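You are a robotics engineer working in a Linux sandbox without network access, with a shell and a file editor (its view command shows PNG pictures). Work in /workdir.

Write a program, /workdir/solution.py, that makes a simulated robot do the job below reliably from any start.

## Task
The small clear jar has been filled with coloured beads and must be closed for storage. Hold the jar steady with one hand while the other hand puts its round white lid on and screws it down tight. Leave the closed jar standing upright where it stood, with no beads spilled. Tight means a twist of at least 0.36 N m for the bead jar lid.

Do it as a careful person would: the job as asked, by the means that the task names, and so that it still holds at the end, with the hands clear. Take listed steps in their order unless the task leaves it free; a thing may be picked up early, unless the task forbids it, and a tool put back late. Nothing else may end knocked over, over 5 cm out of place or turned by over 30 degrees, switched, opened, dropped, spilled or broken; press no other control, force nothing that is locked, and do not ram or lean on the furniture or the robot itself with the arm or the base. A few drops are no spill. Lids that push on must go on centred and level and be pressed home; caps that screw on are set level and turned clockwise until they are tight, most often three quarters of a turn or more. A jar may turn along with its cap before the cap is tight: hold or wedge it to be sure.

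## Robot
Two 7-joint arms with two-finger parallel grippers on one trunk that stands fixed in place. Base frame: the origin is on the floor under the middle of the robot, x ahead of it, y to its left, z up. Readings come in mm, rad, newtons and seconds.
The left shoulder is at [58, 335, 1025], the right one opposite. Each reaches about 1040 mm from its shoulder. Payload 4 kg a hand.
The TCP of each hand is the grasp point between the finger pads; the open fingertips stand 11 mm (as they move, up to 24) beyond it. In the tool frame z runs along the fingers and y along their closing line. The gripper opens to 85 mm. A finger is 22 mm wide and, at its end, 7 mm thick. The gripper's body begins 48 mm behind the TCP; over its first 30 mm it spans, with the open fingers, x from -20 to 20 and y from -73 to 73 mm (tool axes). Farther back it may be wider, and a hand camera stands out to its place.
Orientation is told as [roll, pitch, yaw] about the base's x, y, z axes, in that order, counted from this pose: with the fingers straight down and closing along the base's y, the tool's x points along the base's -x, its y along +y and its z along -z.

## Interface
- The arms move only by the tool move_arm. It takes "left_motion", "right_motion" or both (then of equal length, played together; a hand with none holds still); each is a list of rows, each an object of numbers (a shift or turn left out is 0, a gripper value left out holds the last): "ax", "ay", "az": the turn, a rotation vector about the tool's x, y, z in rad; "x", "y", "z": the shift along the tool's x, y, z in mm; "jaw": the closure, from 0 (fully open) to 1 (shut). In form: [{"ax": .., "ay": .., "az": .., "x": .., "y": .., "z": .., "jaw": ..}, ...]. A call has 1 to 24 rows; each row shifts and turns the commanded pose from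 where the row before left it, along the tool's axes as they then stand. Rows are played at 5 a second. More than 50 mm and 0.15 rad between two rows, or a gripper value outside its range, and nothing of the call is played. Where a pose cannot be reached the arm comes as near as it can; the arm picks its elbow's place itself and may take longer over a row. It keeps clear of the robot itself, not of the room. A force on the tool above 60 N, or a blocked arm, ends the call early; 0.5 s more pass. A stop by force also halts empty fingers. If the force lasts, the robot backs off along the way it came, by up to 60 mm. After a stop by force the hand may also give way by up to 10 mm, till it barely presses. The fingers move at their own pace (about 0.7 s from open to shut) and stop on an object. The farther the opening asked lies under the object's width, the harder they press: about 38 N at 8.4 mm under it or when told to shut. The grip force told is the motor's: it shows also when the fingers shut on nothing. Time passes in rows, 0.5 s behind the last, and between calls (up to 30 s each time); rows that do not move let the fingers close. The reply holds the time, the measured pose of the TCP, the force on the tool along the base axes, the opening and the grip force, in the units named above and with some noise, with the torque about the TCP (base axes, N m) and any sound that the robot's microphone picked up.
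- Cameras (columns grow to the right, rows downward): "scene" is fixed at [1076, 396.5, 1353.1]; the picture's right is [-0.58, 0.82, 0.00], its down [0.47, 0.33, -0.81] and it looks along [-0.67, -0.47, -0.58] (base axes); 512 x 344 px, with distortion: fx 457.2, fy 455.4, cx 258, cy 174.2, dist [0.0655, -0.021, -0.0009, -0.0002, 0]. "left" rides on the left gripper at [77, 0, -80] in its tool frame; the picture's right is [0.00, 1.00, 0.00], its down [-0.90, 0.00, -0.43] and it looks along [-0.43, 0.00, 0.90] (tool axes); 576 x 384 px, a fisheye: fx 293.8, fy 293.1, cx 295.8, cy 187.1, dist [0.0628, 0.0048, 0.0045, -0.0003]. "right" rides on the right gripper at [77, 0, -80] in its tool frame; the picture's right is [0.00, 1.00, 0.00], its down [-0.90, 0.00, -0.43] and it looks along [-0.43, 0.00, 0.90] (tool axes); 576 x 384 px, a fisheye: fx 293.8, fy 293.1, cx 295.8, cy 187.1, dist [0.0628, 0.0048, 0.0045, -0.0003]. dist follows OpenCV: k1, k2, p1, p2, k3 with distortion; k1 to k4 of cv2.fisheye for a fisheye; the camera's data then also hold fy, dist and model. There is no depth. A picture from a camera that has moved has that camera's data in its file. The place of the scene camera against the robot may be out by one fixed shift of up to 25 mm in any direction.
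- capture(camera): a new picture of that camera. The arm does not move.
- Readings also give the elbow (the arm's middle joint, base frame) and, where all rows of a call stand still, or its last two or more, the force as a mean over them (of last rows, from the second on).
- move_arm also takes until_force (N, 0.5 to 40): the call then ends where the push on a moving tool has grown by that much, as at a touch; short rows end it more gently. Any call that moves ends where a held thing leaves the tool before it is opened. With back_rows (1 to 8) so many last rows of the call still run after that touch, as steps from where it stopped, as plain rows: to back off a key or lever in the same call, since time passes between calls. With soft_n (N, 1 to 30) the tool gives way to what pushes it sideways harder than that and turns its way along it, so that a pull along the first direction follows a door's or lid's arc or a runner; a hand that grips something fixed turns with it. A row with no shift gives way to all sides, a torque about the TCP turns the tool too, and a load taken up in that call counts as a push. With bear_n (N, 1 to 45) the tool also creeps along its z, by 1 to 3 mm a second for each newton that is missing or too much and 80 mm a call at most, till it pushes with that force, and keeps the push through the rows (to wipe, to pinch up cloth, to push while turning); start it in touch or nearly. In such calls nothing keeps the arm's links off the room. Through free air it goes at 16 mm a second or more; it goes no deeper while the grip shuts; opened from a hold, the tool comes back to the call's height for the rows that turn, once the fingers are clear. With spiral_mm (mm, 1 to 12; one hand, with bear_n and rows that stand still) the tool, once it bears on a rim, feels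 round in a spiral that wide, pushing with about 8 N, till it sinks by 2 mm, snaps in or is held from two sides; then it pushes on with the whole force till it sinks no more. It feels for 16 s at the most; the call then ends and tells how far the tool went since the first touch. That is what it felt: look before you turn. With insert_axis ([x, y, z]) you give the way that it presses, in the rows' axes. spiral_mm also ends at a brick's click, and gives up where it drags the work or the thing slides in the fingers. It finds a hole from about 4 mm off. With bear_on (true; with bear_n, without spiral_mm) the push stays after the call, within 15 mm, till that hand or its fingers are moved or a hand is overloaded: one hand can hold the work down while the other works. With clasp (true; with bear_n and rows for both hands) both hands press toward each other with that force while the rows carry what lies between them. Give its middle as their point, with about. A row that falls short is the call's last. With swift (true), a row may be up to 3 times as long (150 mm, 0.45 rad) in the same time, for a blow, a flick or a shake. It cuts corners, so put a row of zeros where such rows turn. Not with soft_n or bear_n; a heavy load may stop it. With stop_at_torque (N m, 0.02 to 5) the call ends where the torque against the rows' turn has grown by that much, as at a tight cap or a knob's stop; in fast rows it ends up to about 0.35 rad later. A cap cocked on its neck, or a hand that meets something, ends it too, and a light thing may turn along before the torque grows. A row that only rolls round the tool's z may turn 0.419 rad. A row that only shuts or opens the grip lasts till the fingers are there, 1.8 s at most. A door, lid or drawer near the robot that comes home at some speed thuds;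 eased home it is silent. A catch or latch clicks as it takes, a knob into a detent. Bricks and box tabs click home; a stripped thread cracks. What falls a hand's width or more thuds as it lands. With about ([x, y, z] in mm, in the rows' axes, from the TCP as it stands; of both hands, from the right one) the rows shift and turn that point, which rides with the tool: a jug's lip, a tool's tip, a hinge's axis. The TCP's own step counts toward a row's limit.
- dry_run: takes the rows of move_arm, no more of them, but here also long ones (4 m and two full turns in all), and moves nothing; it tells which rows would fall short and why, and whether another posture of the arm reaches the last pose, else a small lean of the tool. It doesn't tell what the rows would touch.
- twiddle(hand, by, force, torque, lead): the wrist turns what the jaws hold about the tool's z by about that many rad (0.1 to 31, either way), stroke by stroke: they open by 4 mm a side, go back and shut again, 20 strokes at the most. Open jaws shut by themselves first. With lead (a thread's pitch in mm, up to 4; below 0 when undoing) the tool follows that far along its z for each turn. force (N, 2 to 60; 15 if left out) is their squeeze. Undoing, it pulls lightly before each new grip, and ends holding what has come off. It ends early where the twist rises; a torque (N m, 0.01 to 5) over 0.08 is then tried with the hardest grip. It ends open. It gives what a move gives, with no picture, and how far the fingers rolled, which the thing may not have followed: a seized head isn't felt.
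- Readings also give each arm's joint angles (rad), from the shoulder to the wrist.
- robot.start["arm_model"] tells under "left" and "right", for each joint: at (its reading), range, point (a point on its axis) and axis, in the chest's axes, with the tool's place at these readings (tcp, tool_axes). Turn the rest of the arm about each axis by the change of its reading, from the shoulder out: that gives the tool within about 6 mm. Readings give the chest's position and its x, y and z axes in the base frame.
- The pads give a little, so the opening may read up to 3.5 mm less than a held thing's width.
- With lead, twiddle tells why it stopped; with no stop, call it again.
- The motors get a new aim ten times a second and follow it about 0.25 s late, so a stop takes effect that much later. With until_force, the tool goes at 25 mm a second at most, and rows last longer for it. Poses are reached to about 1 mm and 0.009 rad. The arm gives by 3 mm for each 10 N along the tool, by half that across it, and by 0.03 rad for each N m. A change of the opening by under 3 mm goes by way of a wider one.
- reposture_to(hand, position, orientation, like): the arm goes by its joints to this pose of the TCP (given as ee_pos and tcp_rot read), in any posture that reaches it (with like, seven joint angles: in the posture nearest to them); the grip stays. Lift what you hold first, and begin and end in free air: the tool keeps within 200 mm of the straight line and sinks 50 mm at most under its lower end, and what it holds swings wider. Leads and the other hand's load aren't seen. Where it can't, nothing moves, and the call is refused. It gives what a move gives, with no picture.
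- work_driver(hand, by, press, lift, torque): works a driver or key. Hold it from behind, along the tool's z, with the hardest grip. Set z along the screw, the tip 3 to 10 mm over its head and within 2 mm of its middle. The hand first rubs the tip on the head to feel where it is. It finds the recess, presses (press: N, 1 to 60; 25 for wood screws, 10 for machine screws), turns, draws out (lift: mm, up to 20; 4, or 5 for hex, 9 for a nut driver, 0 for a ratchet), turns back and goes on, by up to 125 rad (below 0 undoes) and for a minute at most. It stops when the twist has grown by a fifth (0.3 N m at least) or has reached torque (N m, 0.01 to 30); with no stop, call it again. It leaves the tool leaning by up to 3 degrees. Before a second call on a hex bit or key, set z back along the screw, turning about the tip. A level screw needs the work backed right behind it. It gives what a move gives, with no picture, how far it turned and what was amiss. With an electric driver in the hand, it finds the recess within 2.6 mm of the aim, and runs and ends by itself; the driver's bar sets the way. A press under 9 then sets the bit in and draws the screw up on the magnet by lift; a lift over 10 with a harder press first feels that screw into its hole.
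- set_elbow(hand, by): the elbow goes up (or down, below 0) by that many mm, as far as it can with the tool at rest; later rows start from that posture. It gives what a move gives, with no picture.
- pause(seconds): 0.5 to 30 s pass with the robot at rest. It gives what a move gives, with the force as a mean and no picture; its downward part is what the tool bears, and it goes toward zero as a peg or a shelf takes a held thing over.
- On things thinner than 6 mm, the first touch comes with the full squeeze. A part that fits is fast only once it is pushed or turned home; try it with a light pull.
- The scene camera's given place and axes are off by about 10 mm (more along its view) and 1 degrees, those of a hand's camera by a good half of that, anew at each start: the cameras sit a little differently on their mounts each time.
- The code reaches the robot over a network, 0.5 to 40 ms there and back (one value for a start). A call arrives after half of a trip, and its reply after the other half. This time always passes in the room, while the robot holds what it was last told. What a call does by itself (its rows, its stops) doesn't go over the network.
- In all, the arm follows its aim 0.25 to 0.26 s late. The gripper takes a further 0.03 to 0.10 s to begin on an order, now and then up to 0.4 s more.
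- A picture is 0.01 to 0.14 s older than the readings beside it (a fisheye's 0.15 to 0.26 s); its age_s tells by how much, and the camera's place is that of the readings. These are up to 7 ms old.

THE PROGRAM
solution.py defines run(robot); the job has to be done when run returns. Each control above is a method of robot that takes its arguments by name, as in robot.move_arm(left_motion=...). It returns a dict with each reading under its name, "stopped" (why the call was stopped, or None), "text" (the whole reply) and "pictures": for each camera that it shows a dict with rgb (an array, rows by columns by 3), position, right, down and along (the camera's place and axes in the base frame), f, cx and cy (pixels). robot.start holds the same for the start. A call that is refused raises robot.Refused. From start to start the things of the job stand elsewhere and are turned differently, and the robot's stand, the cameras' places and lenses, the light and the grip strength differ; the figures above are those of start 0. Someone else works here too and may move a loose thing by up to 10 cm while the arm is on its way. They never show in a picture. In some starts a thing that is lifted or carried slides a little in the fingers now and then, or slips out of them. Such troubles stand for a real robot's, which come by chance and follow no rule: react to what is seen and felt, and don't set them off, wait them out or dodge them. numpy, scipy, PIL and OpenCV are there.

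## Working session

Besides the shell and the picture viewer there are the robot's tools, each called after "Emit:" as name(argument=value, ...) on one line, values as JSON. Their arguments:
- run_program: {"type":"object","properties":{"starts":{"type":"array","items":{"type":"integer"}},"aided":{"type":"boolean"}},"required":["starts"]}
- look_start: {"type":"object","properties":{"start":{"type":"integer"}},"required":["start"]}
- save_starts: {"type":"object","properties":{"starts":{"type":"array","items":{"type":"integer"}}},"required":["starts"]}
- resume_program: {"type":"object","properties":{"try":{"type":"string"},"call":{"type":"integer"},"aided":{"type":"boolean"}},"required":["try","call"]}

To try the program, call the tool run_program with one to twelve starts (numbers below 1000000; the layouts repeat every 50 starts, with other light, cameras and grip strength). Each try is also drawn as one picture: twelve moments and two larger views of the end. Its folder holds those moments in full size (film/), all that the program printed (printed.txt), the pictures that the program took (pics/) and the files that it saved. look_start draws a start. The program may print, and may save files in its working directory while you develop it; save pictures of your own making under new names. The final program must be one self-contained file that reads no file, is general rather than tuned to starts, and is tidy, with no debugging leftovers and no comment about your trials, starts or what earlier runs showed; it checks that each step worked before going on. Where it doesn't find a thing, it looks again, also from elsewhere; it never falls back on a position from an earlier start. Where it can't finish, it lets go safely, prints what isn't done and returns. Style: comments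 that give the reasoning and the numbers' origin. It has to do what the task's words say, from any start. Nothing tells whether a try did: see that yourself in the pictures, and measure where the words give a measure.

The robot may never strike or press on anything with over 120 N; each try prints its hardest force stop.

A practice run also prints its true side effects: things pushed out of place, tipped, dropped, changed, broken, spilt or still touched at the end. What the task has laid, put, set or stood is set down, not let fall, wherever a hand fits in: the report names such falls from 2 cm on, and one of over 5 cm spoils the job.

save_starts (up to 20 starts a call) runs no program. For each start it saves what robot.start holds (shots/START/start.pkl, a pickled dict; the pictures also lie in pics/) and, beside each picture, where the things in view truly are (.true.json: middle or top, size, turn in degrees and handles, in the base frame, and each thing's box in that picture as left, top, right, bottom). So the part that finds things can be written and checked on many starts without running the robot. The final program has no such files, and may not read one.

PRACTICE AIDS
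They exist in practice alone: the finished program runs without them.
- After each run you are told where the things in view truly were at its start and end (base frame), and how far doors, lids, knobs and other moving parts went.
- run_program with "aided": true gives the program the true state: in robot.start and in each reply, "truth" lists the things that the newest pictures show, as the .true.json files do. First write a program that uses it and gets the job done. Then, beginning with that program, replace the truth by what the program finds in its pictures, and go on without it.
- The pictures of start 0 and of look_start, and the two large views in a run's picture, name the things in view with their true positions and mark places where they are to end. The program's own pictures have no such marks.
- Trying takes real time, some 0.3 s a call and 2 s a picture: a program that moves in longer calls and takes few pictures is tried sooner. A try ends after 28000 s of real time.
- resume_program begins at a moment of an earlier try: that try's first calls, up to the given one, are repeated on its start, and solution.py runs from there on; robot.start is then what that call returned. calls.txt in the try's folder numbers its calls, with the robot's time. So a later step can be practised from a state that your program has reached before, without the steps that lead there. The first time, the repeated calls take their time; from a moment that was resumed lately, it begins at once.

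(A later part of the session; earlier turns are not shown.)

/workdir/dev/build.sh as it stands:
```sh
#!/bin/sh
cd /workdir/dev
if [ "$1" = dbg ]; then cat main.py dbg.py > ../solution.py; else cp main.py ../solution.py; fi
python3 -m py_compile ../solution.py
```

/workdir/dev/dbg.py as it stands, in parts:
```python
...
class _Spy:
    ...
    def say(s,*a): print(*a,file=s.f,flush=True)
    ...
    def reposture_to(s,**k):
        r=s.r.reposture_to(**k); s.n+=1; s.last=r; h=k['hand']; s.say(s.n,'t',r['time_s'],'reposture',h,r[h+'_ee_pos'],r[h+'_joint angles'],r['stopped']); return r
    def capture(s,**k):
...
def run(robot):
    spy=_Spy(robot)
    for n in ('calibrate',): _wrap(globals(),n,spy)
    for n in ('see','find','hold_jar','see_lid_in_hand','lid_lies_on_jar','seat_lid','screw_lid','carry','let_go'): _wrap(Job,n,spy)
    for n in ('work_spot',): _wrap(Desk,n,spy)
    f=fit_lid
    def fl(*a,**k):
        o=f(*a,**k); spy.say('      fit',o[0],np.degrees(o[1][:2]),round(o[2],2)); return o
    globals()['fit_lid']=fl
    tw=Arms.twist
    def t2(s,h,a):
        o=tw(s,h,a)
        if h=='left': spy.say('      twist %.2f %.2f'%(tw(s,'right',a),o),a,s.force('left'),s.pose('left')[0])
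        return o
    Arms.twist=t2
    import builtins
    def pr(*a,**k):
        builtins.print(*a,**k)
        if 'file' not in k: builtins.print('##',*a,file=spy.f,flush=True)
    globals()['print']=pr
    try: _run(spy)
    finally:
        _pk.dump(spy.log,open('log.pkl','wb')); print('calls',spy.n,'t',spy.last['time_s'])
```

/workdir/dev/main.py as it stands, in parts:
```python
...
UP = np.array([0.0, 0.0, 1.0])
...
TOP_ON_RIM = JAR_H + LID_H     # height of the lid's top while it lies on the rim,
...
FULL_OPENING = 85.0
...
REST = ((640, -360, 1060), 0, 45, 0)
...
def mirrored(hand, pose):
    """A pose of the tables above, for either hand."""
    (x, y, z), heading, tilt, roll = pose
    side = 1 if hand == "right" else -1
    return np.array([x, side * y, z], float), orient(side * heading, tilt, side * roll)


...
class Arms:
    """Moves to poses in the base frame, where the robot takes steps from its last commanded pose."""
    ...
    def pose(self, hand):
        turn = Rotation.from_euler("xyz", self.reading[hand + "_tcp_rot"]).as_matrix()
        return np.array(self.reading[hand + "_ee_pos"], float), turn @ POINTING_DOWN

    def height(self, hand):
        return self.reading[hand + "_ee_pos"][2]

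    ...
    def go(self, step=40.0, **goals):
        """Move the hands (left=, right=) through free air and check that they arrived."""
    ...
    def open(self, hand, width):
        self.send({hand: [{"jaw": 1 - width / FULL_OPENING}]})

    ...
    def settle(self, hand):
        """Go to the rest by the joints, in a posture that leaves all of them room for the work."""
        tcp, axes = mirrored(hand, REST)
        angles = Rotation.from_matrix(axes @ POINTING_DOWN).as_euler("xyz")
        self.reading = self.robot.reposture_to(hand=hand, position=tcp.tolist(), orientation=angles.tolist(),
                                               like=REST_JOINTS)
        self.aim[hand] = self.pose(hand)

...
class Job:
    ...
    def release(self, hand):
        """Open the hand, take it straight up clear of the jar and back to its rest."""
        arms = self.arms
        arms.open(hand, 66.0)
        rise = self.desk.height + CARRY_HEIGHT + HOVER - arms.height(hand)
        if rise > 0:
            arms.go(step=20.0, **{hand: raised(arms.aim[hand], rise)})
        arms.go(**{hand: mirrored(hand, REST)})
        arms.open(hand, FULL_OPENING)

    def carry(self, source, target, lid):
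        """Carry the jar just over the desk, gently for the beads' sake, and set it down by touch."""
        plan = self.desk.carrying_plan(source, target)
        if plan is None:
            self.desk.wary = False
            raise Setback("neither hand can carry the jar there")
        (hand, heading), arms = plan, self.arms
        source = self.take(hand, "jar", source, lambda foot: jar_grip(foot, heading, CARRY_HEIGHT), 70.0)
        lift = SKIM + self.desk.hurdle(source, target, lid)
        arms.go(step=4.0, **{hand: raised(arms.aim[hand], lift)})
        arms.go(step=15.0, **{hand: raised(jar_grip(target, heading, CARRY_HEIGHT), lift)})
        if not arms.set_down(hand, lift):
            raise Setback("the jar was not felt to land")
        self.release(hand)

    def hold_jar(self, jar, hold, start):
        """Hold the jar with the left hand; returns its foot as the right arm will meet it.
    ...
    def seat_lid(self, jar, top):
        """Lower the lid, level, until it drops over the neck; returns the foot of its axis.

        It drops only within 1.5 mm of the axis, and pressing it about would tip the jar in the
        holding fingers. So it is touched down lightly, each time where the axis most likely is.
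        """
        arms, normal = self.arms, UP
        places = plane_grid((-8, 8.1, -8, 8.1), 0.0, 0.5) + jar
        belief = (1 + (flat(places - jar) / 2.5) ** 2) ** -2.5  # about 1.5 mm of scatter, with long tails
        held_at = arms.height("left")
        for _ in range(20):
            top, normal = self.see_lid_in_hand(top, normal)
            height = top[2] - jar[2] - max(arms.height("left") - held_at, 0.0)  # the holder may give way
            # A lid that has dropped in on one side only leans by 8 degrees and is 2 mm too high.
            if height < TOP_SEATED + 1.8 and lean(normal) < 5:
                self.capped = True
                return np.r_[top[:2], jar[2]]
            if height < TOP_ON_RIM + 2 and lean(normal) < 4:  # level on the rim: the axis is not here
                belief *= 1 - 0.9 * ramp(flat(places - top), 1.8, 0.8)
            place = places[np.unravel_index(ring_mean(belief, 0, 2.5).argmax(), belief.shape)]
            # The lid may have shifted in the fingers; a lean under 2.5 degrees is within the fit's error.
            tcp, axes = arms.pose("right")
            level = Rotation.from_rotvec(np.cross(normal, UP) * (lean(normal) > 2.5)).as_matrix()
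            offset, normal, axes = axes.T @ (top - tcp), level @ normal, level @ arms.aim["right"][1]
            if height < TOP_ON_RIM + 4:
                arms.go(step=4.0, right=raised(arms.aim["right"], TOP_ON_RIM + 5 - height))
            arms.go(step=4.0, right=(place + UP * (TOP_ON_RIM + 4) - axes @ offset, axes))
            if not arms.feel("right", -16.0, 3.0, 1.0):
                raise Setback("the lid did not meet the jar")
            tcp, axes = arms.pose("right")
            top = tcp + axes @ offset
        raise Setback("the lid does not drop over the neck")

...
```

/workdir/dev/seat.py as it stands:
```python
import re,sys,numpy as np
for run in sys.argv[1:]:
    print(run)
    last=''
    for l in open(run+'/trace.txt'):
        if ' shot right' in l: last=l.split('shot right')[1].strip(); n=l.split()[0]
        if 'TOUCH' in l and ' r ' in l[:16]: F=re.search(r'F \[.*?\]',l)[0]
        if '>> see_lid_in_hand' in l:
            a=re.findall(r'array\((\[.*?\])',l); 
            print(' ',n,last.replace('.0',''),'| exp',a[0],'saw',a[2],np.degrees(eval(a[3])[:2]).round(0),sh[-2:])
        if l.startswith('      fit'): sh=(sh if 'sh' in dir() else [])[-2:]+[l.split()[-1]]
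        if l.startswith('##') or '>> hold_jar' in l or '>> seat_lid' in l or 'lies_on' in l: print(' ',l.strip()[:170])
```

```bash
cd /workdir; grep -v -e "fit" -e ">>" -e "shot" runs/016_start11/trace.txt | sed -n 18,75p | cut -c1-175
```

```text
24 t 34.4 r 6 p [639.7, -360.4, 1061.3] F [-0.3, -0.1, -0.1] T [0.03, 0.01, 0.02] w 85.4 0.2 j [ 0.7  1.   2.2 -2.2]  
25 t 38.7 r 2 p [639.9, -359.9, 1061.2] F [0.0, 0.1, -0.1] T [0.0, -0.03, 0.02] w 70.1 0.1 j [ 0.7  1.   2.2 -2.2]  
26 t 42.1 r 8 p [735.7, -170.9, 913.6] F [0.2, 0.1, -0.2] T [0.01, -0.04, 0.01] w 69.9 0.0 j [ 0.9  0.9  0.2 -0.9]  
28 t 43.1 r 2 p [735.2, -170.8, 899.1] F [-0.5, 1.0, 0.8] T [0.01, 0.03, 0.04] w 69.9 0.2 j [ 0.9  0.9  0.1 -0.9]  
29 t 46.6 r 15 p [734.6, -169.9, 834.8] F [0.2, 0.9, 0.6] T [0.0, -0.01, -0.01] w 69.9 0.2 j [ 0.9  0.9  0.  -0.9]  
30 t 48.4 r 2 p [734.6, -169.9, 834.9] F [0.1, 0.3, -0.2] T [0.05, 0.0, -0.02] w 45.6 33.7 j [ 0.9  0.9  0.  -0.9]  
31 t 50.1 r 6 p [735.1, -170.6, 854.0] F [0.4, 0.2, 0.1] T [-0.05, 0.04, -0.01] w 45.6 33.7 j [ 0.9  0.9  0.  -0.9]  
32 t 53.6 r 15 p [672.2, 18.4, 852.7] F [0.1, -1.0, -0.7] T [0.01, 0.01, -0.03] w 45.6 33.3 j [ 1.3  0.9 -0.4 -0.7]  
33 t 57.1 r 18 p [673.3, 18.2, 835.1] F [0.1, -0.3, 0.4] T [0.0, 0.02, 0.01] w 45.6 33.4 j [ 1.3  0.9 -0.4 -0.7] stopped in row 15 (right hand): TOUCH 
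34 t 58.4 r 2 p [672.3, 17.7, 835.2] F [-1.1, 0.0, 0.3] T [0.0, -0.01, -0.01] w 66.5 0.0 j [ 1.3  0.9 -0.4 -0.7]  
35 t 59.9 r 5 p [673.8, 18.8, 911.6] F [-0.2, -0.2, -0.7] T [-0.01, 0.0, 0.03] w 66.5 0.1 j [ 1.3  0.9 -0.3 -0.7]  
36 t 63.6 r 12 p [639.8, -361.9, 1058.6] F [0.8, 0.0, 0.1] T [-0.04, -0.02, -0.02] w 66.5 0.2 j [-0.6 -0.6  0.4 -0.3]  
37 t 64.7 r 2 p [639.9, -361.4, 1058.9] F [-0.2, -0.9, 0.1] T [0.03, 0.02, 0.0] w 85.4 0.1 j [-0.6 -0.6  0.4 -0.3]  
38 t 66.4 l 6 p [640.6, 201.8, 1021.3] F [-0.2, -0.9, 0.1] T [0.03, 0.01, 0.03] w 85.0 0.1 j [ 0.6  0.5  1.4 -1.5]  
38 t 66.4 r 6 p [640.8, -198.6, 1019.7] F [-0.1, -0.2, 0.5] T [0.03, -0.02, -0.03] w 85.4 0.1 j [ 0.1 -0.1  0.6 -0.6]  
41 t 68.8 l 6 p [639.9, 359.0, 1060.4] F [0.4, 0.4, -0.4] T [-0.01, -0.02, -0.01] w 85.0 0.0 j [ 0.7  1.   2.2 -2.2]  
41 t 68.8 r 6 p [642.3, -360.0, 1059.7] F [-0.1, 0.1, -0.6] T [-0.03, -0.02, 0.02] w 85.4 0.1 j [-0.6 -0.6  0.4 -0.3]  
42 t 72.1 r 14 p [682.5, 11.1, 906.0] F [1.2, -0.2, 0.5] T [0.0, 0.01, 0.02] w 85.4 0.1 j [-0.2 -1.4  0.6  1.1]  
44 t 75.5 r 14 p [641.9, -358.2, 1061.6] F [-0.5, 0.0, 0.9] T [-0.02, 0.0, -0.01] w 85.4 0.1 j [-0.5 -0.6  0.4 -0.3]  
45 t 76.6 l 2 p [640.0, 359.5, 1060.8] F [0.6, -0.2, 0.0] T [0.0, 0.02, 0.0] w 70.2 0.1 j [ 0.7  1.   2.2 -2.2]  
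46 t 79.8 l 11 p [677.9, 29.4, 905.0] F [0.0, -0.2, 0.0] T [0.01, -0.04, 0.01] w 70.2 0.0 j [ 0.3  0.3  1.2 -0.6]  
48 t 80.8 l 2 p [678.2, 28.1, 889.7] F [-0.6, 0.8, -0.3] T [0.02, -0.04, -0.02] w 70.2 0.0 j [ 0.3  0.3  1.2 -0.6]  
49 t 84.3 l 15 p [677.5, 26.6, 826.1] F [0.2, -0.3, 0.5] T [-0.01, 0.04, -0.02] w 70.2 0.1 j [ 0.3  0.3  1.1 -0.5]  
50 t 86.1 l 2 p [677.4, 26.7, 826.1] F [0.5, 0.1, 0.2] T [-0.03, 0.0, 0.01] w 46.3 33.5 j [ 0.3  0.3  1.1 -0.5]  
51 t 87.4 r 2 p [642.5, -358.4, 1061.5] F [-1.2, 0.2, -0.2] T [-0.02, 0.03, 0.01] w 62.4 0.0 j [-0.5 -0.6  0.4 -0.3]  
52 t 90.9 r 11 p [769.8, -96.1, 905.5] F [0.5, -0.4, 0.1] T [0.01, -0.01, -0.02] w 62.4 0.0 j [-0.4 -1.3  0.6  0.9]  
54 t 92.6 r 2 p [771.1, -97.3, 889.8] F [-0.4, 0.1, -0.1] T [0.03, -0.05, -0.02] w 62.4 0.0 j [-0.4 -1.3  0.6  0.9]  
55 t 96.1 r 15 p [769.1, -98.1, 822.8] F [0.4, -0.1, 0.2] T [-0.01, 0.0, -0.02] w 62.4 0.0 j [-0.4 -1.2  0.7  0.9]  
56 t 97.4 r 2 p [769.1, -98.1, 823.0] F [0.6, 0.0, 0.2] T [0.02, 0.0, -0.04] w 48.6 33.4 j [-0.4 -1.2  0.7  0.9]  
58 t 99.2 r 6 p [770.3, -98.0, 889.0] F [-0.2, 0.2, -0.1] T [0.0, 0.0, 0.01] w 48.6 33.3 j [-0.4 -1.3  0.6  0.9]  
59 t 101.1 r 7 p [684.5, 12.1, 887.7] F [0.1, -0.5, 0.1] T [0.0, -0.01, 0.0] w 48.6 33.4 j [-0.2 -1.4  0.6  1.1]  
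62 t 102.5 r 4 p [684.9, 10.8, 881.6] F [0.2, -0.2, 0.9] T [-0.02, 0.0, 0.02] w 48.6 33.4 j [-0.2 -1.4  0.6  1.1]  
63 t 104.3 r 18 p [685.1, 10.6, 878.9] F [0.0, 0.0, 0.6] T [-0.03, 0.01, -0.01] w 48.6 33.5 j [-0.2 -1.4  0.6  1.1] stopped in row 6 (right hand): TOUCH 
66 t 105.5 r 3 p [685.0, 10.4, 883.0] F [-0.5, -0.1, 0.0] T [0.0, 0.0, 0.0] w 48.6 33.3 j [-0.2 -1.4  0.6  1.1]  
67 t 106.5 r 2 p [684.9, 10.5, 882.9] F [-0.5, -0.3, -0.3] T [0.0, 0.0, 0.02] w 48.6 33.9 j [-0.2 -1.4  0.6  1.1]  
68 t 108.5 r 18 p [684.7, 11.3, 878.9] F [-0.6, -0.2, 1.7] T [-0.01, -0.01, 0.0] w 48.6 34.0 j [-0.2 -1.4  0.6  1.1] stopped in row 8 (right hand): TOUCH 
71 t 109.7 r 3 p [684.5, 11.2, 883.4] F [-0.3, 0.3, 0.7] T [-0.01, 0.0, 0.0] w 48.6 33.3 j [-0.2 -1.4  0.6  1.1]  
72 t 110.6 r 2 p [684.5, 11.3, 883.3] F [-0.1, -0.2, 0.6] T [0.05, -0.03, 0.02] w 48.6 34.1 j [-0.2 -1.4  0.6  1.1]  
73 t 112.6 r 18 p [684.2, 10.6, 878.9] F [0.8, 0.4, 0.5] T [0.0, 0.02, -0.01] w 48.6 33.8 j [-0.2 -1.4  0.6  1.1] stopped in row 7 (right hand): TOUCH 
76 t 113.8 r 3 p [684.0, 10.4, 883.5] F [0.6, 0.0, 0.0] T [0.03, -0.02, 0.0] w 48.6 33.5 j [-0.2 -1.4  0.6  1.1]  
77 t 114.7 r 2 p [684.0, 10.5, 883.4] F [-0.1, -1.4, -0.6] T [-0.03, 0.02, 0.01] w 48.6 33.6 j [-0.2 -1.4  0.6  1.1]  
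78 t 116.6 r 18 p [683.8, 10.6, 878.9] F [0.3, 0.5, 0.5] T [0.01, 0.01, -0.02] w 48.6 33.7 j [-0.2 -1.3  0.6  1.1] stopped in row 7 (right hand): TOUCH 
81 t 117.8 r 3 p [683.6, 11.2, 883.1] F [0.5, -0.2, -0.7] T [0.01, 0.0, 0.0] w 48.6 33.7 j [-0.2 -1.3  0.6  1.1]  
82 t 118.8 r 2 p [683.6, 11.2, 882.9] F [0.0, 0.1, 0.8] T [-0.01, -0.03, 0.0] w 48.6 33.3 j [-0.2 -1.3  0.6  1.1]  
83 t 120.9 r 18 p [684.1, 10.7, 879.0] F [-0.3, 0.8, 1.0] T [-0.02, 0.01, 0.01] w 48.6 33.0 j [-0.2 -1.3  0.6  1.1] stopped in row 8 (right hand): TOUCH 
86 t 122.2 r 3 p [684.0, 10.5, 883.3] F [0.4, 0.3, -0.9] T [-0.02, 0.03, 0.03] w 48.6 33.4 j [-0.2 -1.3  0.6  1.1]  
87 t 123.1 r 2 p [684.0, 10.5, 883.0] F [-0.6, -0.6, -0.4] T [0.0, 0.02, 0.02] w 48.6 33.2 j [-0.2 -1.3  0.6  1.1]  
88 t 125.1 r 18 p [684.4, 10.6, 879.0] F [-1.1, -0.1, 1.3] T [0.03, 0.02, 0.03] w 48.6 33.6 j [-0.2 -1.3  0.6  1.1] stopped in row 8 (right hand): TOUCH 
91 t 126.3 r 3 p [683.9, 10.6, 882.5] F [0.7, 1.1, 0.3] T [0.02, 0.0, 0.02] w 48.6 33.4 j [-0.2 -1.3  0.6  1.1]  
92 t 127.3 r 2 p [683.9, 10.6, 882.4] F [0.3, 0.5, 0.2] T [0.02, 0.02, -0.02] w 48.6 33.2 j [-0.2 -1.3  0.6  1.1]  
93 t 129.2 r 18 p [684.3, 10.5, 879.1] F [-0.5, 0.6, 1.9] T [0.01, 0.01, -0.03] w 48.6 33.1 j [-0.2 -1.3  0.6  1.1] stopped in row 7 (right hand): TOUCH 
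96 t 130.4 r 3 p [683.8, 10.2, 882.7] F [-0.1, -0.3, -0.5] T [0.0, 0.0, -0.02] w 48.6 33.4 j [-0.2 -1.3  0.6  1.1]  
97 t 131.3 r 2 p [683.8, 10.3, 881.5] F [0.3, -0.5, 0.1] T [-0.04, 0.03, 0.01] w 48.6 32.9 j [-0.2 -1.3  0.6  1.1]  
98 t 133.2 r 18 p [684.2, 10.6, 879.0] F [0.0, -0.5, 1.3] T [0.03, -0.01, -0.01] w 48.6 33.3 j [-0.2 -1.3  0.6  1.1] stopped in row 7 (right hand): TOUCH 
101 t 134.5 r 3 p [684.2, 10.4, 883.3] F [0.0, 0.0, 0.2] T [0.02, 0.0, 0.02] w 48.6 33.6 j [-0.2 -1.3  0.6  1.1]  
102 t 135.4 r 2 p [683.6, 11.5, 882.8] F [0.6, -0.8, 0.4] T [-0.01, 0.02, 0.01] w 48.6 33.1 j [-0.2 -1.3  0.6  1.1]  
103 t 137.3 r 18 p [683.6, 10.3, 879.2] F [0.4, -0.6, -0.2] T [0.01, -0.01, 0.01] w 48.6 33.4 j [-0.2 -1.3  0.6  1.1] stopped in row 7 (right hand): TOUCH 
106 t 138.5 r 3 p [684.1, 10.1, 883.1] F [0.0, -0.4, -0.6] T [0.02, -0.01, -0.01] w 48.6 32.6 j [-0.2 -1.3  0.6  1.1]  
```

```bash
cd /workdir/dev; python3 - <<'E'
s=open('main.py').read()
def rep(a,b,n=1):
    global s
    assert s.count(a)==n,(s.count(a),a)
    s=s.replace(a,b)
rep('''        held_at = arms.height("left")
''','''        held_at, drift = arms.height("left"), np.zeros(3)
''')
rep('''            if height < TOP_ON_RIM + 4:
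''','''            drift[:2] += 0.6 * (tcp - arms.aim["right"][0] - drift)[:2]  # the arm may keep landing to one side
            if height < TOP_ON_RIM + 4:
''')
rep("(place + UP * (TOP_ON_RIM + 4) - axes @ offset, axes)","(place - drift + UP * (TOP_ON_RIM + 4) - axes @ offset, axes)")
rep('''        arms.go(**{hand: mirrored(hand, REST)})
        arms.open(hand, FULL_OPENING)
''','''        arms.go(**{hand: mirrored(hand, REST)})
        arms.open(hand, FULL_OPENING)
        arms.settle(hand)
''')
rep('''        self.release(hand)
        self.arms.settle(hand)
''','''        self.release(hand)
''')
open('main.py','w').write(s)
d=open('dbg.py').read()
d=d.replace('''    tw=Arms.twist
''','''    tw=Arms.twist; sd=Arms.send; err=[]
    def s2(s,m,**k):
        import sys
        before={h:s.aim[h] for h in m}; o=sd(s,m,**k); fr=sys._getframe(1); who=fr.f_code.co_name+'<'+fr.f_back.f_code.co_name
        for h in m:
            p=s.pose(h); a=before[h]; err.append(dict(n=spy.n,h=h,who=who,aim=a,pose=p,stop=o))
            spy.say('        err',h[0],who,p[0]-a[0],Rotation.from_matrix(p[1]@a[1].T).as_rotvec()*1000)
        return o
    Arms.send=s2; spy.err=err
''').replace("_pk.dump(spy.log,open('log.pkl','wb'));","_pk.dump(spy.log,open('log.pkl','wb')); _pk.dump(spy.err,open('err.pkl','wb'));").replace("r[h+'_ee_pos'],r[h+'_joint angles'],r['stopped'])","r[h+'_ee_pos'],r[h+'_tcp_rot'],r[h+'_joint angles'],r['stopped'])")
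open('dbg.py','w').write(d)
E
sh build.sh dbg; grep -h reposture ../runs/016*/trace.txt ../runs/014_start1[0-3]/trace.txt; du -sh ../runs; df -h /workdir | tail -1
```

```text
1 t 7.1 reposture left [640.0, 360.5, 1059.5] [-0.173, 0.22, -0.101, 1.878, -0.152, 0.264, 0.215] None
2 t 14.0 reposture right [639.6, -360.4, 1059.7] [-0.23, 0.223, -0.168, 1.876, -0.098, 0.26, 0.168] None
168 t 200.9 reposture right [640.1, -359.5, 1059.5] [-0.176, 0.222, -0.108, 1.876, -0.131, 0.264, 0.188] None
174 t 217.3 reposture left [640.1, 360.4, 1059.8] [-0.19, 0.222, -0.129, 1.869, -0.084, 0.272, 0.148] None
1 t 7.9 reposture left [639.9, 360.2, 1060.0] [-0.157, 0.218, -0.084, 1.88, -0.159, 0.264, 0.222] None
2 t 15.2 reposture right [639.8, -360.0, 1060.4] [-0.178, 0.22, -0.108, 1.874, -0.141, 0.267, 0.206] None
1 t 8.0 reposture left [639.7, 360.0, 1059.8] [-0.166, 0.218, -0.094, 1.878, -0.152, 0.264, 0.213] None
2 t 15.4 reposture right [640.5, -360.2, 1060.1] [-0.173, 0.22, -0.105, 1.876, -0.134, 0.264, 0.202] None
1 t 7.1 reposture left [640.0, 360.5, 1059.5] [-0.173, 0.22, -0.101, 1.878, -0.152, 0.264, 0.215] None
2 t 14.0 reposture right [639.6, -360.4, 1059.7] [-0.23, 0.223, -0.168, 1.876, -0.098, 0.26, 0.168] None
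1 t 7.9 reposture left [640.2, 359.9, 1059.8] [-0.152, 0.22, -0.077, 1.874, -0.171, 0.271, 0.232] None
2 t 15.1 reposture right [639.9, -359.8, 1060.2] [-0.136, 0.216, -0.063, 1.876, -0.152, 0.267, 0.211] None
1 t 6.9 reposture left [639.7, 360.4, 1060.7] [-0.188, 0.22, -0.117, 1.873, -0.14, 0.272, 0.202] None
2 t 14.2 reposture right [639.9, -359.5, 1060.2] [-0.211, 0.222, -0.152, 1.874, -0.08, 0.265, 0.147] None
666M	../runs
/dev/vda        252G  2.2G   80G   3% /
```

Emit:
run_program(starts=[20,21,22,23,24,25], aided=true)

```text
start 20: the program ran to its end; ended at 246 s after 174 calls; force stops 0; side effects: none; picture: runs/017_start20/film.png
truly, at the start (base frame, mm): bead jar middle [689.0, -107.0, 828.0], turned -162.0 degrees; bead jar lid middle [770.0, -90.0, 805.0], turned -90.0 degrees
truly, at the end (base frame, mm): bead jar middle [685.0, -107.0, 828.0], turned 179.0 degrees; bead jar lid middle [685.0, -107.0, 854.0], turned 16.0 degrees; grey ink pad lid middle [929.0, -122.0, 820.0], turned 2.0 degrees; grey ink pad middle [929.0, -122.0, 814.0], turned 2.0 degrees
truly, parts that move: stamping press lid turns from 0 (shut) to 181 (open) degrees: 181 at the start, 181 to 181 on the way, 181 at the end
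The lid is tight: 0.52 N m after 274 degrees.
Done: the closed jar stands in its place.
calls 174 t 246.4

start 21: the program ran to its end; ended at 437 s after 289 calls; force stops 0; side effects: none; picture: runs/017_start21/film.png
truly, at the start (base frame, mm): bead jar middle [940.0, -67.0, 828.0], turned 60.0 degrees
truly, at the end (base frame, mm): bead jar middle [943.0, -67.0, 828.0], turned 47.0 degrees
truly, parts that move: stamping press lid turns from 0 (shut) to 181 (open) degrees: 181 at the start, 181 to 181 on the way, 181 at the end
The lid is tight: 0.57 N m after 278 degrees.
Setback: the jar cannot be seen on the desk
Setback: the jar cannot be seen on the desk
Setback: the jar cannot be seen on the desk
Setback: the jar cannot be seen on the desk
Setback: the jar cannot be seen on the desk
Not done: the jar was not seen to stand in its place.
calls 289 t 437.2

start 22: the program ran to its end; ended at 242 s after 164 calls; force stops 0; side effects: none; picture: runs/017_start22/film.png
truly, at the start (base frame, mm): bead jar middle [783.0, -184.0, 828.0], turned 96.0 degrees
truly, at the end (base frame, mm): bead jar middle [786.0, -184.0, 828.0], turned 94.0 degrees; bead jar lid middle [786.0, -184.0, 854.0], turned 30.0 degrees
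truly, parts that move: stamping press lid turns from 0 (shut) to 181 (open) degrees: 181 at the start, 181 to 181 on the way, 181 at the end
The lid is tight: 0.49 N m after 264 degrees.
Done: the closed jar stands in its place.
calls 164 t 242.3

start 23: the program ran to its end; ended at 185 s after 122 calls; force stops 0; side effects: none; picture: runs/017_start23/film.png
truly, at the start (base frame, mm): bead jar middle [778.0, 76.0, 828.0], turned 82.0 degrees
truly, at the end (base frame, mm): bead jar middle [779.0, 76.0, 828.0], turned 82.0 degrees; bead jar lid middle [779.0, 76.0, 854.0], turned 29.0 degrees
truly, parts that move: stamping press lid turns from 0 (shut) to 181 (open) degrees: 181 at the start, 181 to 181 on the way, 181 at the end
The lid is tight: 0.49 N m after 262 degrees.
Done: the closed jar stands in its place.
calls 122 t 185.1

start 24: the program ran to its end; ended at 236 s after 158 calls; force stops 0; side effects: none; picture: runs/017_start24/film.png
truly, at the start (base frame, mm): bead jar middle [915.0, 52.0, 828.0], turned 2.0 degrees
truly, at the end (base frame, mm): bead jar middle [917.0, 52.0, 828.0], turned -2.0 degrees
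truly, parts that move: stamping press lid turns from 0 (shut) to 181 (open) degrees: 181 at the start, 181 to 181 on the way, 181 at the end
The lid is tight: 0.50 N m after 268 degrees.
Done: the closed jar stands in its place.
calls 158 t 236.2

start 25: the program ran to its end; ended at 299 s after 227 calls; force stops 0; side effects: none; picture: runs/017_start25/film.png
truly, at the start (base frame, mm): bead jar middle [706.0, 268.0, 828.0], turned 41.0 degrees
truly, at the end (base frame, mm): bead jar middle [708.0, 270.0, 828.0], turned 36.0 degrees; bead jar lid middle [708.0, 270.0, 854.0], turned 19.0 degrees
truly, parts that move: stamping press lid turns from 0 (shut) to 181 (open) degrees: 181 at the start, 181 to 181 on the way, 181 at the end
The lid is tight: 0.62 N m after 266 degrees.
Done: the closed jar stands in its place.
calls 227 t 299.0
```

```bash
cd /workdir; python3 dev/seat.py runs/017_start2[0-4] | cut -c1-150;  python3 dev/seat.py runs/017_start25 | cut -c1-150; grep ">> see \['jar" runs/017_start21/trace.txt | tail -62 | head -14 | cut -c1-120; ls runs/017_start21 runs/017_start21/pics | head -30
```

```text
runs/017_start20
  >> hold_jar [array([660.85,  -2.21, 800.81]), np.float64(-65.0), np.float64(95.0)] -> [659.31   1.8  800.81] 0.2s
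  62 jar[660, 0, 828] y-162 t0 lid[660, 1, 871] y-64 t0 | exp [659.31,   1.8 , 877.81] saw [660.36,   1.51, 878.43] [-1.  1.] ['1.0', '0.97']
  66 jar[660, 0, 828] y-162 t0 lid[659, 2, 861] y-64 t0 | exp [659.76,   2.01, 868.73] saw [659.67,   1.87, 869.07] [-1.  2.] ['1.0', '0.93']
  71 jar[660, 0, 828] y-162 t0 lid[658, 1, 861] y-64 t0 | exp [658.57,   1.27, 869.07] saw [658.65,   1.34, 868.87] [-1.  2.] ['0.99', '1.0']
  76 jar[660, 0, 828] y-162 t0 lid[659, 3, 861] y-64 t0 | exp [659.15,   2.94, 868.77] saw [659.12,   2.91, 868.87] [-1.  2.] ['1.0', '0.99']
  81 jar[660, 0, 828] y-162 t0 lid[660, 0, 857] y-64 t0 | exp [660.3 ,   0.53, 864.18] saw [660.26,   0.45, 864.39] [-1.  1.] ['1.0', '0.92']
  >> seat_lid [array([659.31,   1.8 , 800.81]), array([659.31,   1.8 , 877.81])] -> [660.26   0.45 800.81] 0.7s
  ## The lid is tight: 0.52 N m after 274 degrees.
  ## Done: the closed jar stands in its place.
  ## calls 174 t 246.4
runs/017_start21
  >> hold_jar [array([799.86,  33.44, 800.31]), np.float64(-80.0), np.float64(68.0)] -> [802.55  40.83 800.32] 0.2s
  63 jar[801, 40, 828] y60 t0 lid[802, 41, 871] y-72 t0 | exp [802.55,  40.83, 877.32] saw [802.5 ,  41.72, 876.59] [0. 1.] ['0.99', '0.99']
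  67 jar[801, 40, 828] y60 t0 lid[801, 40, 857] y-72 t0 | exp [801.47,  41.01, 862.68] saw [801.44,  40.91, 862.74] [0. 0.] ['1.0', '0.97']
  >> seat_lid [array([802.55,  40.83, 800.32]), array([802.55,  40.83, 877.32])] -> [801.44  40.91 800.32] 0.3s
  ## The lid is tight: 0.57 N m after 278 degrees.
  ## Setback: the jar cannot be seen on the desk
  ## Setback: the jar cannot be seen on the desk
  ## Setback: the jar cannot be seen on the desk
  ## Setback: the jar cannot be seen on the desk
  ## Setback: the jar cannot be seen on the desk
  ## Not done: the jar was not seen to stand in its place.
  ## calls 289 t 437.2
runs/017_start22
  >> hold_jar [array([717.47,   2.6 , 799.63]), np.float64(-70.0), np.float64(90.0)] -> [720.11  -1.37 799.63] 0.2s
  62 jar[720, -1, 828] y96 t1 lid[720, -1, 870] y-70 t0 | exp [720.11,  -1.37, 876.63] saw [719.43,  -0.05, 875.2 ] [-0.  1.] ['0.97', '0.99']
  66 jar[720, -1, 828] y96 t1 lid[721, -2, 862] y-70 t0 | exp [721.13,  -1.55, 866.4 ] saw [721.12,  -1.55, 866.39] [-0.  1.] ['1.0', '1.0']
  71 jar[720, -1, 828] y96 t1 lid[720, -3, 862] y-70 t0 | exp [719.6 ,  -1.65, 866.69] saw [719.59,  -1.64, 866.67] [-0.  1.] ['0.99', '1.0']
  76 jar[720, -1, 828] y96 t0 lid[721, -1, 857] y-70 t0 | exp [720.31,   0.33, 861.85] saw [720.22,   0.26, 862.19] [-1.  1.] ['0.99', '1.0']
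  >> seat_lid [array([720.11,  -1.37, 799.63]), array([720.11,  -1.37, 876.63])] -> [720.22   0.26 799.63] 0.5s
  ## The lid is tight: 0.49 N m after 264 degrees.
  ## Done: the closed jar stands in its place.
  ## calls 164 t 242.3
runs/017_start23
  >> hold_jar [array([778.34,  74.2 , 800.24]), np.float64(-80.0), np.float64(68.0)] -> [779.76  77.13 800.24] 0.2s
  44 jar[779, 76, 828] y82 t0 lid[780, 78, 872] y-72 t0 | exp [779.76,  77.13, 877.24] saw [781.54,  79.78, 878.16] [1. 1.] ['0.93', '0.9']
  48 jar[779, 76, 828] y82 t0 lid[778, 74, 862] y-72 t0 | exp [778.85,  76.07, 867.56] saw [778.77,  75.99, 867.73] [0. 1.] ['0.92', '1.0']
  53 jar[779, 76, 828] y82 t0 lid[779, 76, 857] y-72 t0 | exp [779.77,  77.5 , 862.74] saw [779.8 ,  77.44, 862.71] [-0.  0.] ['0.94', '0.97']
  >> seat_lid [array([779.76,  77.13, 800.24]), array([779.76,  77.13, 877.24])] -> [779.8   77.44 800.24] 0.4s
  ## The lid is tight: 0.49 N m after 262 degrees.
  ## Done: the closed jar stands in its place.
  ## calls 122 t 185.1
runs/017_start24
  >> hold_jar [array([798.36,  66.79, 801.22]), np.float64(-80.0), np.float64(68.0)] -> [800.25  61.12 801.22] 0.2s
  65 jar[799, 61, 828] y2 t0 lid[798, 61, 870] y-72 t0 | exp [800.25,  61.12, 878.22] saw [798.29,  61.  , 877.07] [-0.  1.] ['0.93', '1.0']
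  69 jar[800, 61, 828] y2 t0 lid[800, 61, 857] y-72 t0 | exp [799.98,  61.21, 863.57] saw [800.03,  61.14, 863.63] [1. 1.] ['0.97', '0.94']
  >> seat_lid [array([800.25,  61.12, 801.22]), array([800.25,  61.12, 878.22])] -> [800.03  61.14 801.22] 0.3s
  ## The lid is tight: 0.50 N m after 268 degrees.
  ## Done: the closed jar stands in its place.
  ## calls 158 t 236.2
runs/017_start25
  >> hold_jar [array([722.51, 115.76, 799.26]), np.float64(-80.0), np.float64(80.0)] -> [718.5  118.22 799.26] 0.2s
  64 jar[717, 118, 828] y41 t0 lid[719, 120, 869] y-74 t4 | exp [718.5 , 118.22, 876.26] saw [719.21, 117.85, 874.54] [1. 5.] ['0.97', '1.0']
  68 jar[717, 118, 828] y41 t0 lid[719, 120, 862] y-74 t1 | exp [718.53, 118.2 , 866.99] saw [718.42, 118.16, 867.31] [-0.  0.] ['0.96', '0.96']
  73 jar[717, 118, 828] y41 t0 lid[720, 122, 862] y-74 t1 | exp [720.02, 120.26, 867.11] saw [719.83, 120.01, 867.88] [0. 0.] ['0.99', '0.92']
  78 jar[717, 118, 828] y41 t0 lid[720, 120, 862] y-74 t1 | exp [719.63, 117.41, 867.88] saw [719.94, 117.68, 866.99] [1. 1.] ['0.97', '0.99']
  83 jar[717, 118, 828] y41 t0 lid[716, 120, 862] y-74 t1 | exp [716.34, 117.98, 867.09] saw [716.23, 117.87, 867.28] [-1. -0.] ['0.96', '0.99']
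  88 jar[717, 118, 828] y41 t0 lid[717, 121, 862] y-74 t1 | exp [717.33, 119.17, 867.48] saw [717.37, 119.22, 867.39] [-0.  0.] ['0.99', '0.94']
  93 jar[717, 118, 828] y41 t0 lid[718, 118, 862] y-74 t1 | exp [718.18, 116.31, 866.99] saw [718.17, 116.35, 866.93] [0. 0.] ['0.99', '0.97']
  98 jar[717, 118, 828] y41 t0 lid[718, 123, 862] y-74 t1 | exp [718.26, 120.65, 867.13] saw [717.92, 120.29, 868.39] [0. 0.] ['0.97', '0.92']
  103 jar[717, 118, 828] y41 t0 lid[719, 123, 862] y-74 t1 | exp [718.54, 120.89, 868.49] saw [718.62, 120.85, 868.36] [ 0. -0.] ['0.99', '0.82']
  108 jar[717, 118, 828] y41 t0 lid[717, 122, 862] y-74 t1 | exp [716.49, 119.75, 868.26] saw [716.68, 119.96, 867.56] [-0. -0.] ['0.99', '0.99']
  113 jar[717, 118, 828] y41 t0 lid[720, 118, 862] y-74 t1 | exp [719.6 , 115.55, 867.46] saw [719.71, 115.8 , 866.94] [1. 1.] ['0.99', '0.96']
  118 jar[717, 118, 828] y41 t0 lid[719, 124, 862] y-74 t1 | exp [719.09, 121.8 , 867.14] saw [718.73, 121.43, 868.43] [0. 0.] ['0.99', '0.86']
  123 jar[717, 118, 828] y41 t0 lid[719, 123, 862] y-74 t1 | exp [718.33, 120.63, 868.33] saw [718.29, 120.59, 868.34] [-0.  0.] ['0.97', '0.89']
  128 jar[717, 118, 828] y41 t0 lid[720, 124, 862] y-74 t1 | exp [719.19, 121.39, 868.34] saw [719.45, 121.59, 867.63] [0. 0.] ['0.97', '0.88']
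  133 jar[717, 118, 828] y41 t0 lid[721, 121, 862] y-74 t1 | exp [720.75, 118.69, 867.53] saw [720.6 , 118.66, 867.82] [0. 1.] ['0.97', '0.93']
  138 jar[717, 118, 828] y41 t0 lid[717, 118, 857] y-74 t1 | exp [716.65, 115.62, 862.91] saw [716.84, 115.73, 862.22] [-1.  0.] ['0.99', '0.99']
  >> seat_lid [array([718.5 , 118.22, 799.26]), array([718.5 , 118.22, 876.26])] -> [716.84 115.73 799.26] 2.3s
  ## The lid is tight: 0.62 N m after 266 degrees.
  ## Done: the closed jar stands in its place.
  ## calls 227 t 299.0
   >> see ['jar'] -> (np.float32(1.2568121), array([800.89,  39.47, 800.31])) 0.1s
   >> see ['jar'] -> (np.float32(1.4231482), array([800.94,  41.25, 800.31])) 0.1s
   >> see ['jar'] -> (np.float32(0.7397016), array([937.5 , -65.5 , 800.31])) 0.0s
   >> see ['jar'] -> (np.float32(0.5569128), array([ 699.  , -371.5 ,  800.31])) 0.0s
   >> see ['jar'] -> (np.float32(0.37056404), array([564.  , -49.  , 800.31])) 0.0s
   >> see ['jar'] -> (np.float32(0.62224084), array([937.5 , -65.5 , 800.31])) 0.0s
   >> see ['jar'] -> (np.float32(0.41717637), array([637.5 ,  -2.5 , 800.31])) 0.0s
   >> see ['jar'] -> (np.float32(0.71083117), array([1000.5 , -370.  ,  800.31])) 0.0s
   >> see ['jar'] -> (np.float32(0.33869487), array([780.  , 122.  , 800.31])) 0.0s
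   >> see ['jar'] -> (np.float32(0.71421814), array([751.5 , -67.  , 800.31])) 0.0s
   >> see ['jar'] -> (np.float32(0.8089083), array([ 904.5 , -440.5 ,  800.31])) 0.0s
   >> see ['jar'] -> (np.float32(0.6534975), array([775.5 , -16.  , 800.31])) 0.0s
   >> see ['jar'] -> (np.float32(0.49119303), array([847.5 , 335.  , 800.31])) 0.0s
   >> see ['jar'] -> (np.float32(0.5767117), array([ 852.  , -329.5 ,  800.31])) 0.0s
runs/017_start21:
calls.txt
err.pkl
film
film.png
log.pkl
pics
printed.txt
solution.py
trace.txt

runs/017_start21/pics:
000_left.json
000_left.png
000_right.json
000_right.png
000_scene.json
000_scene.png
006_left.json
006_left.png
007_right.json
007_right.png
009_left.json
009_left.png
010_right.json
010_right.png
013_left.json
013_left.png
014_right.json
014_right.png
```

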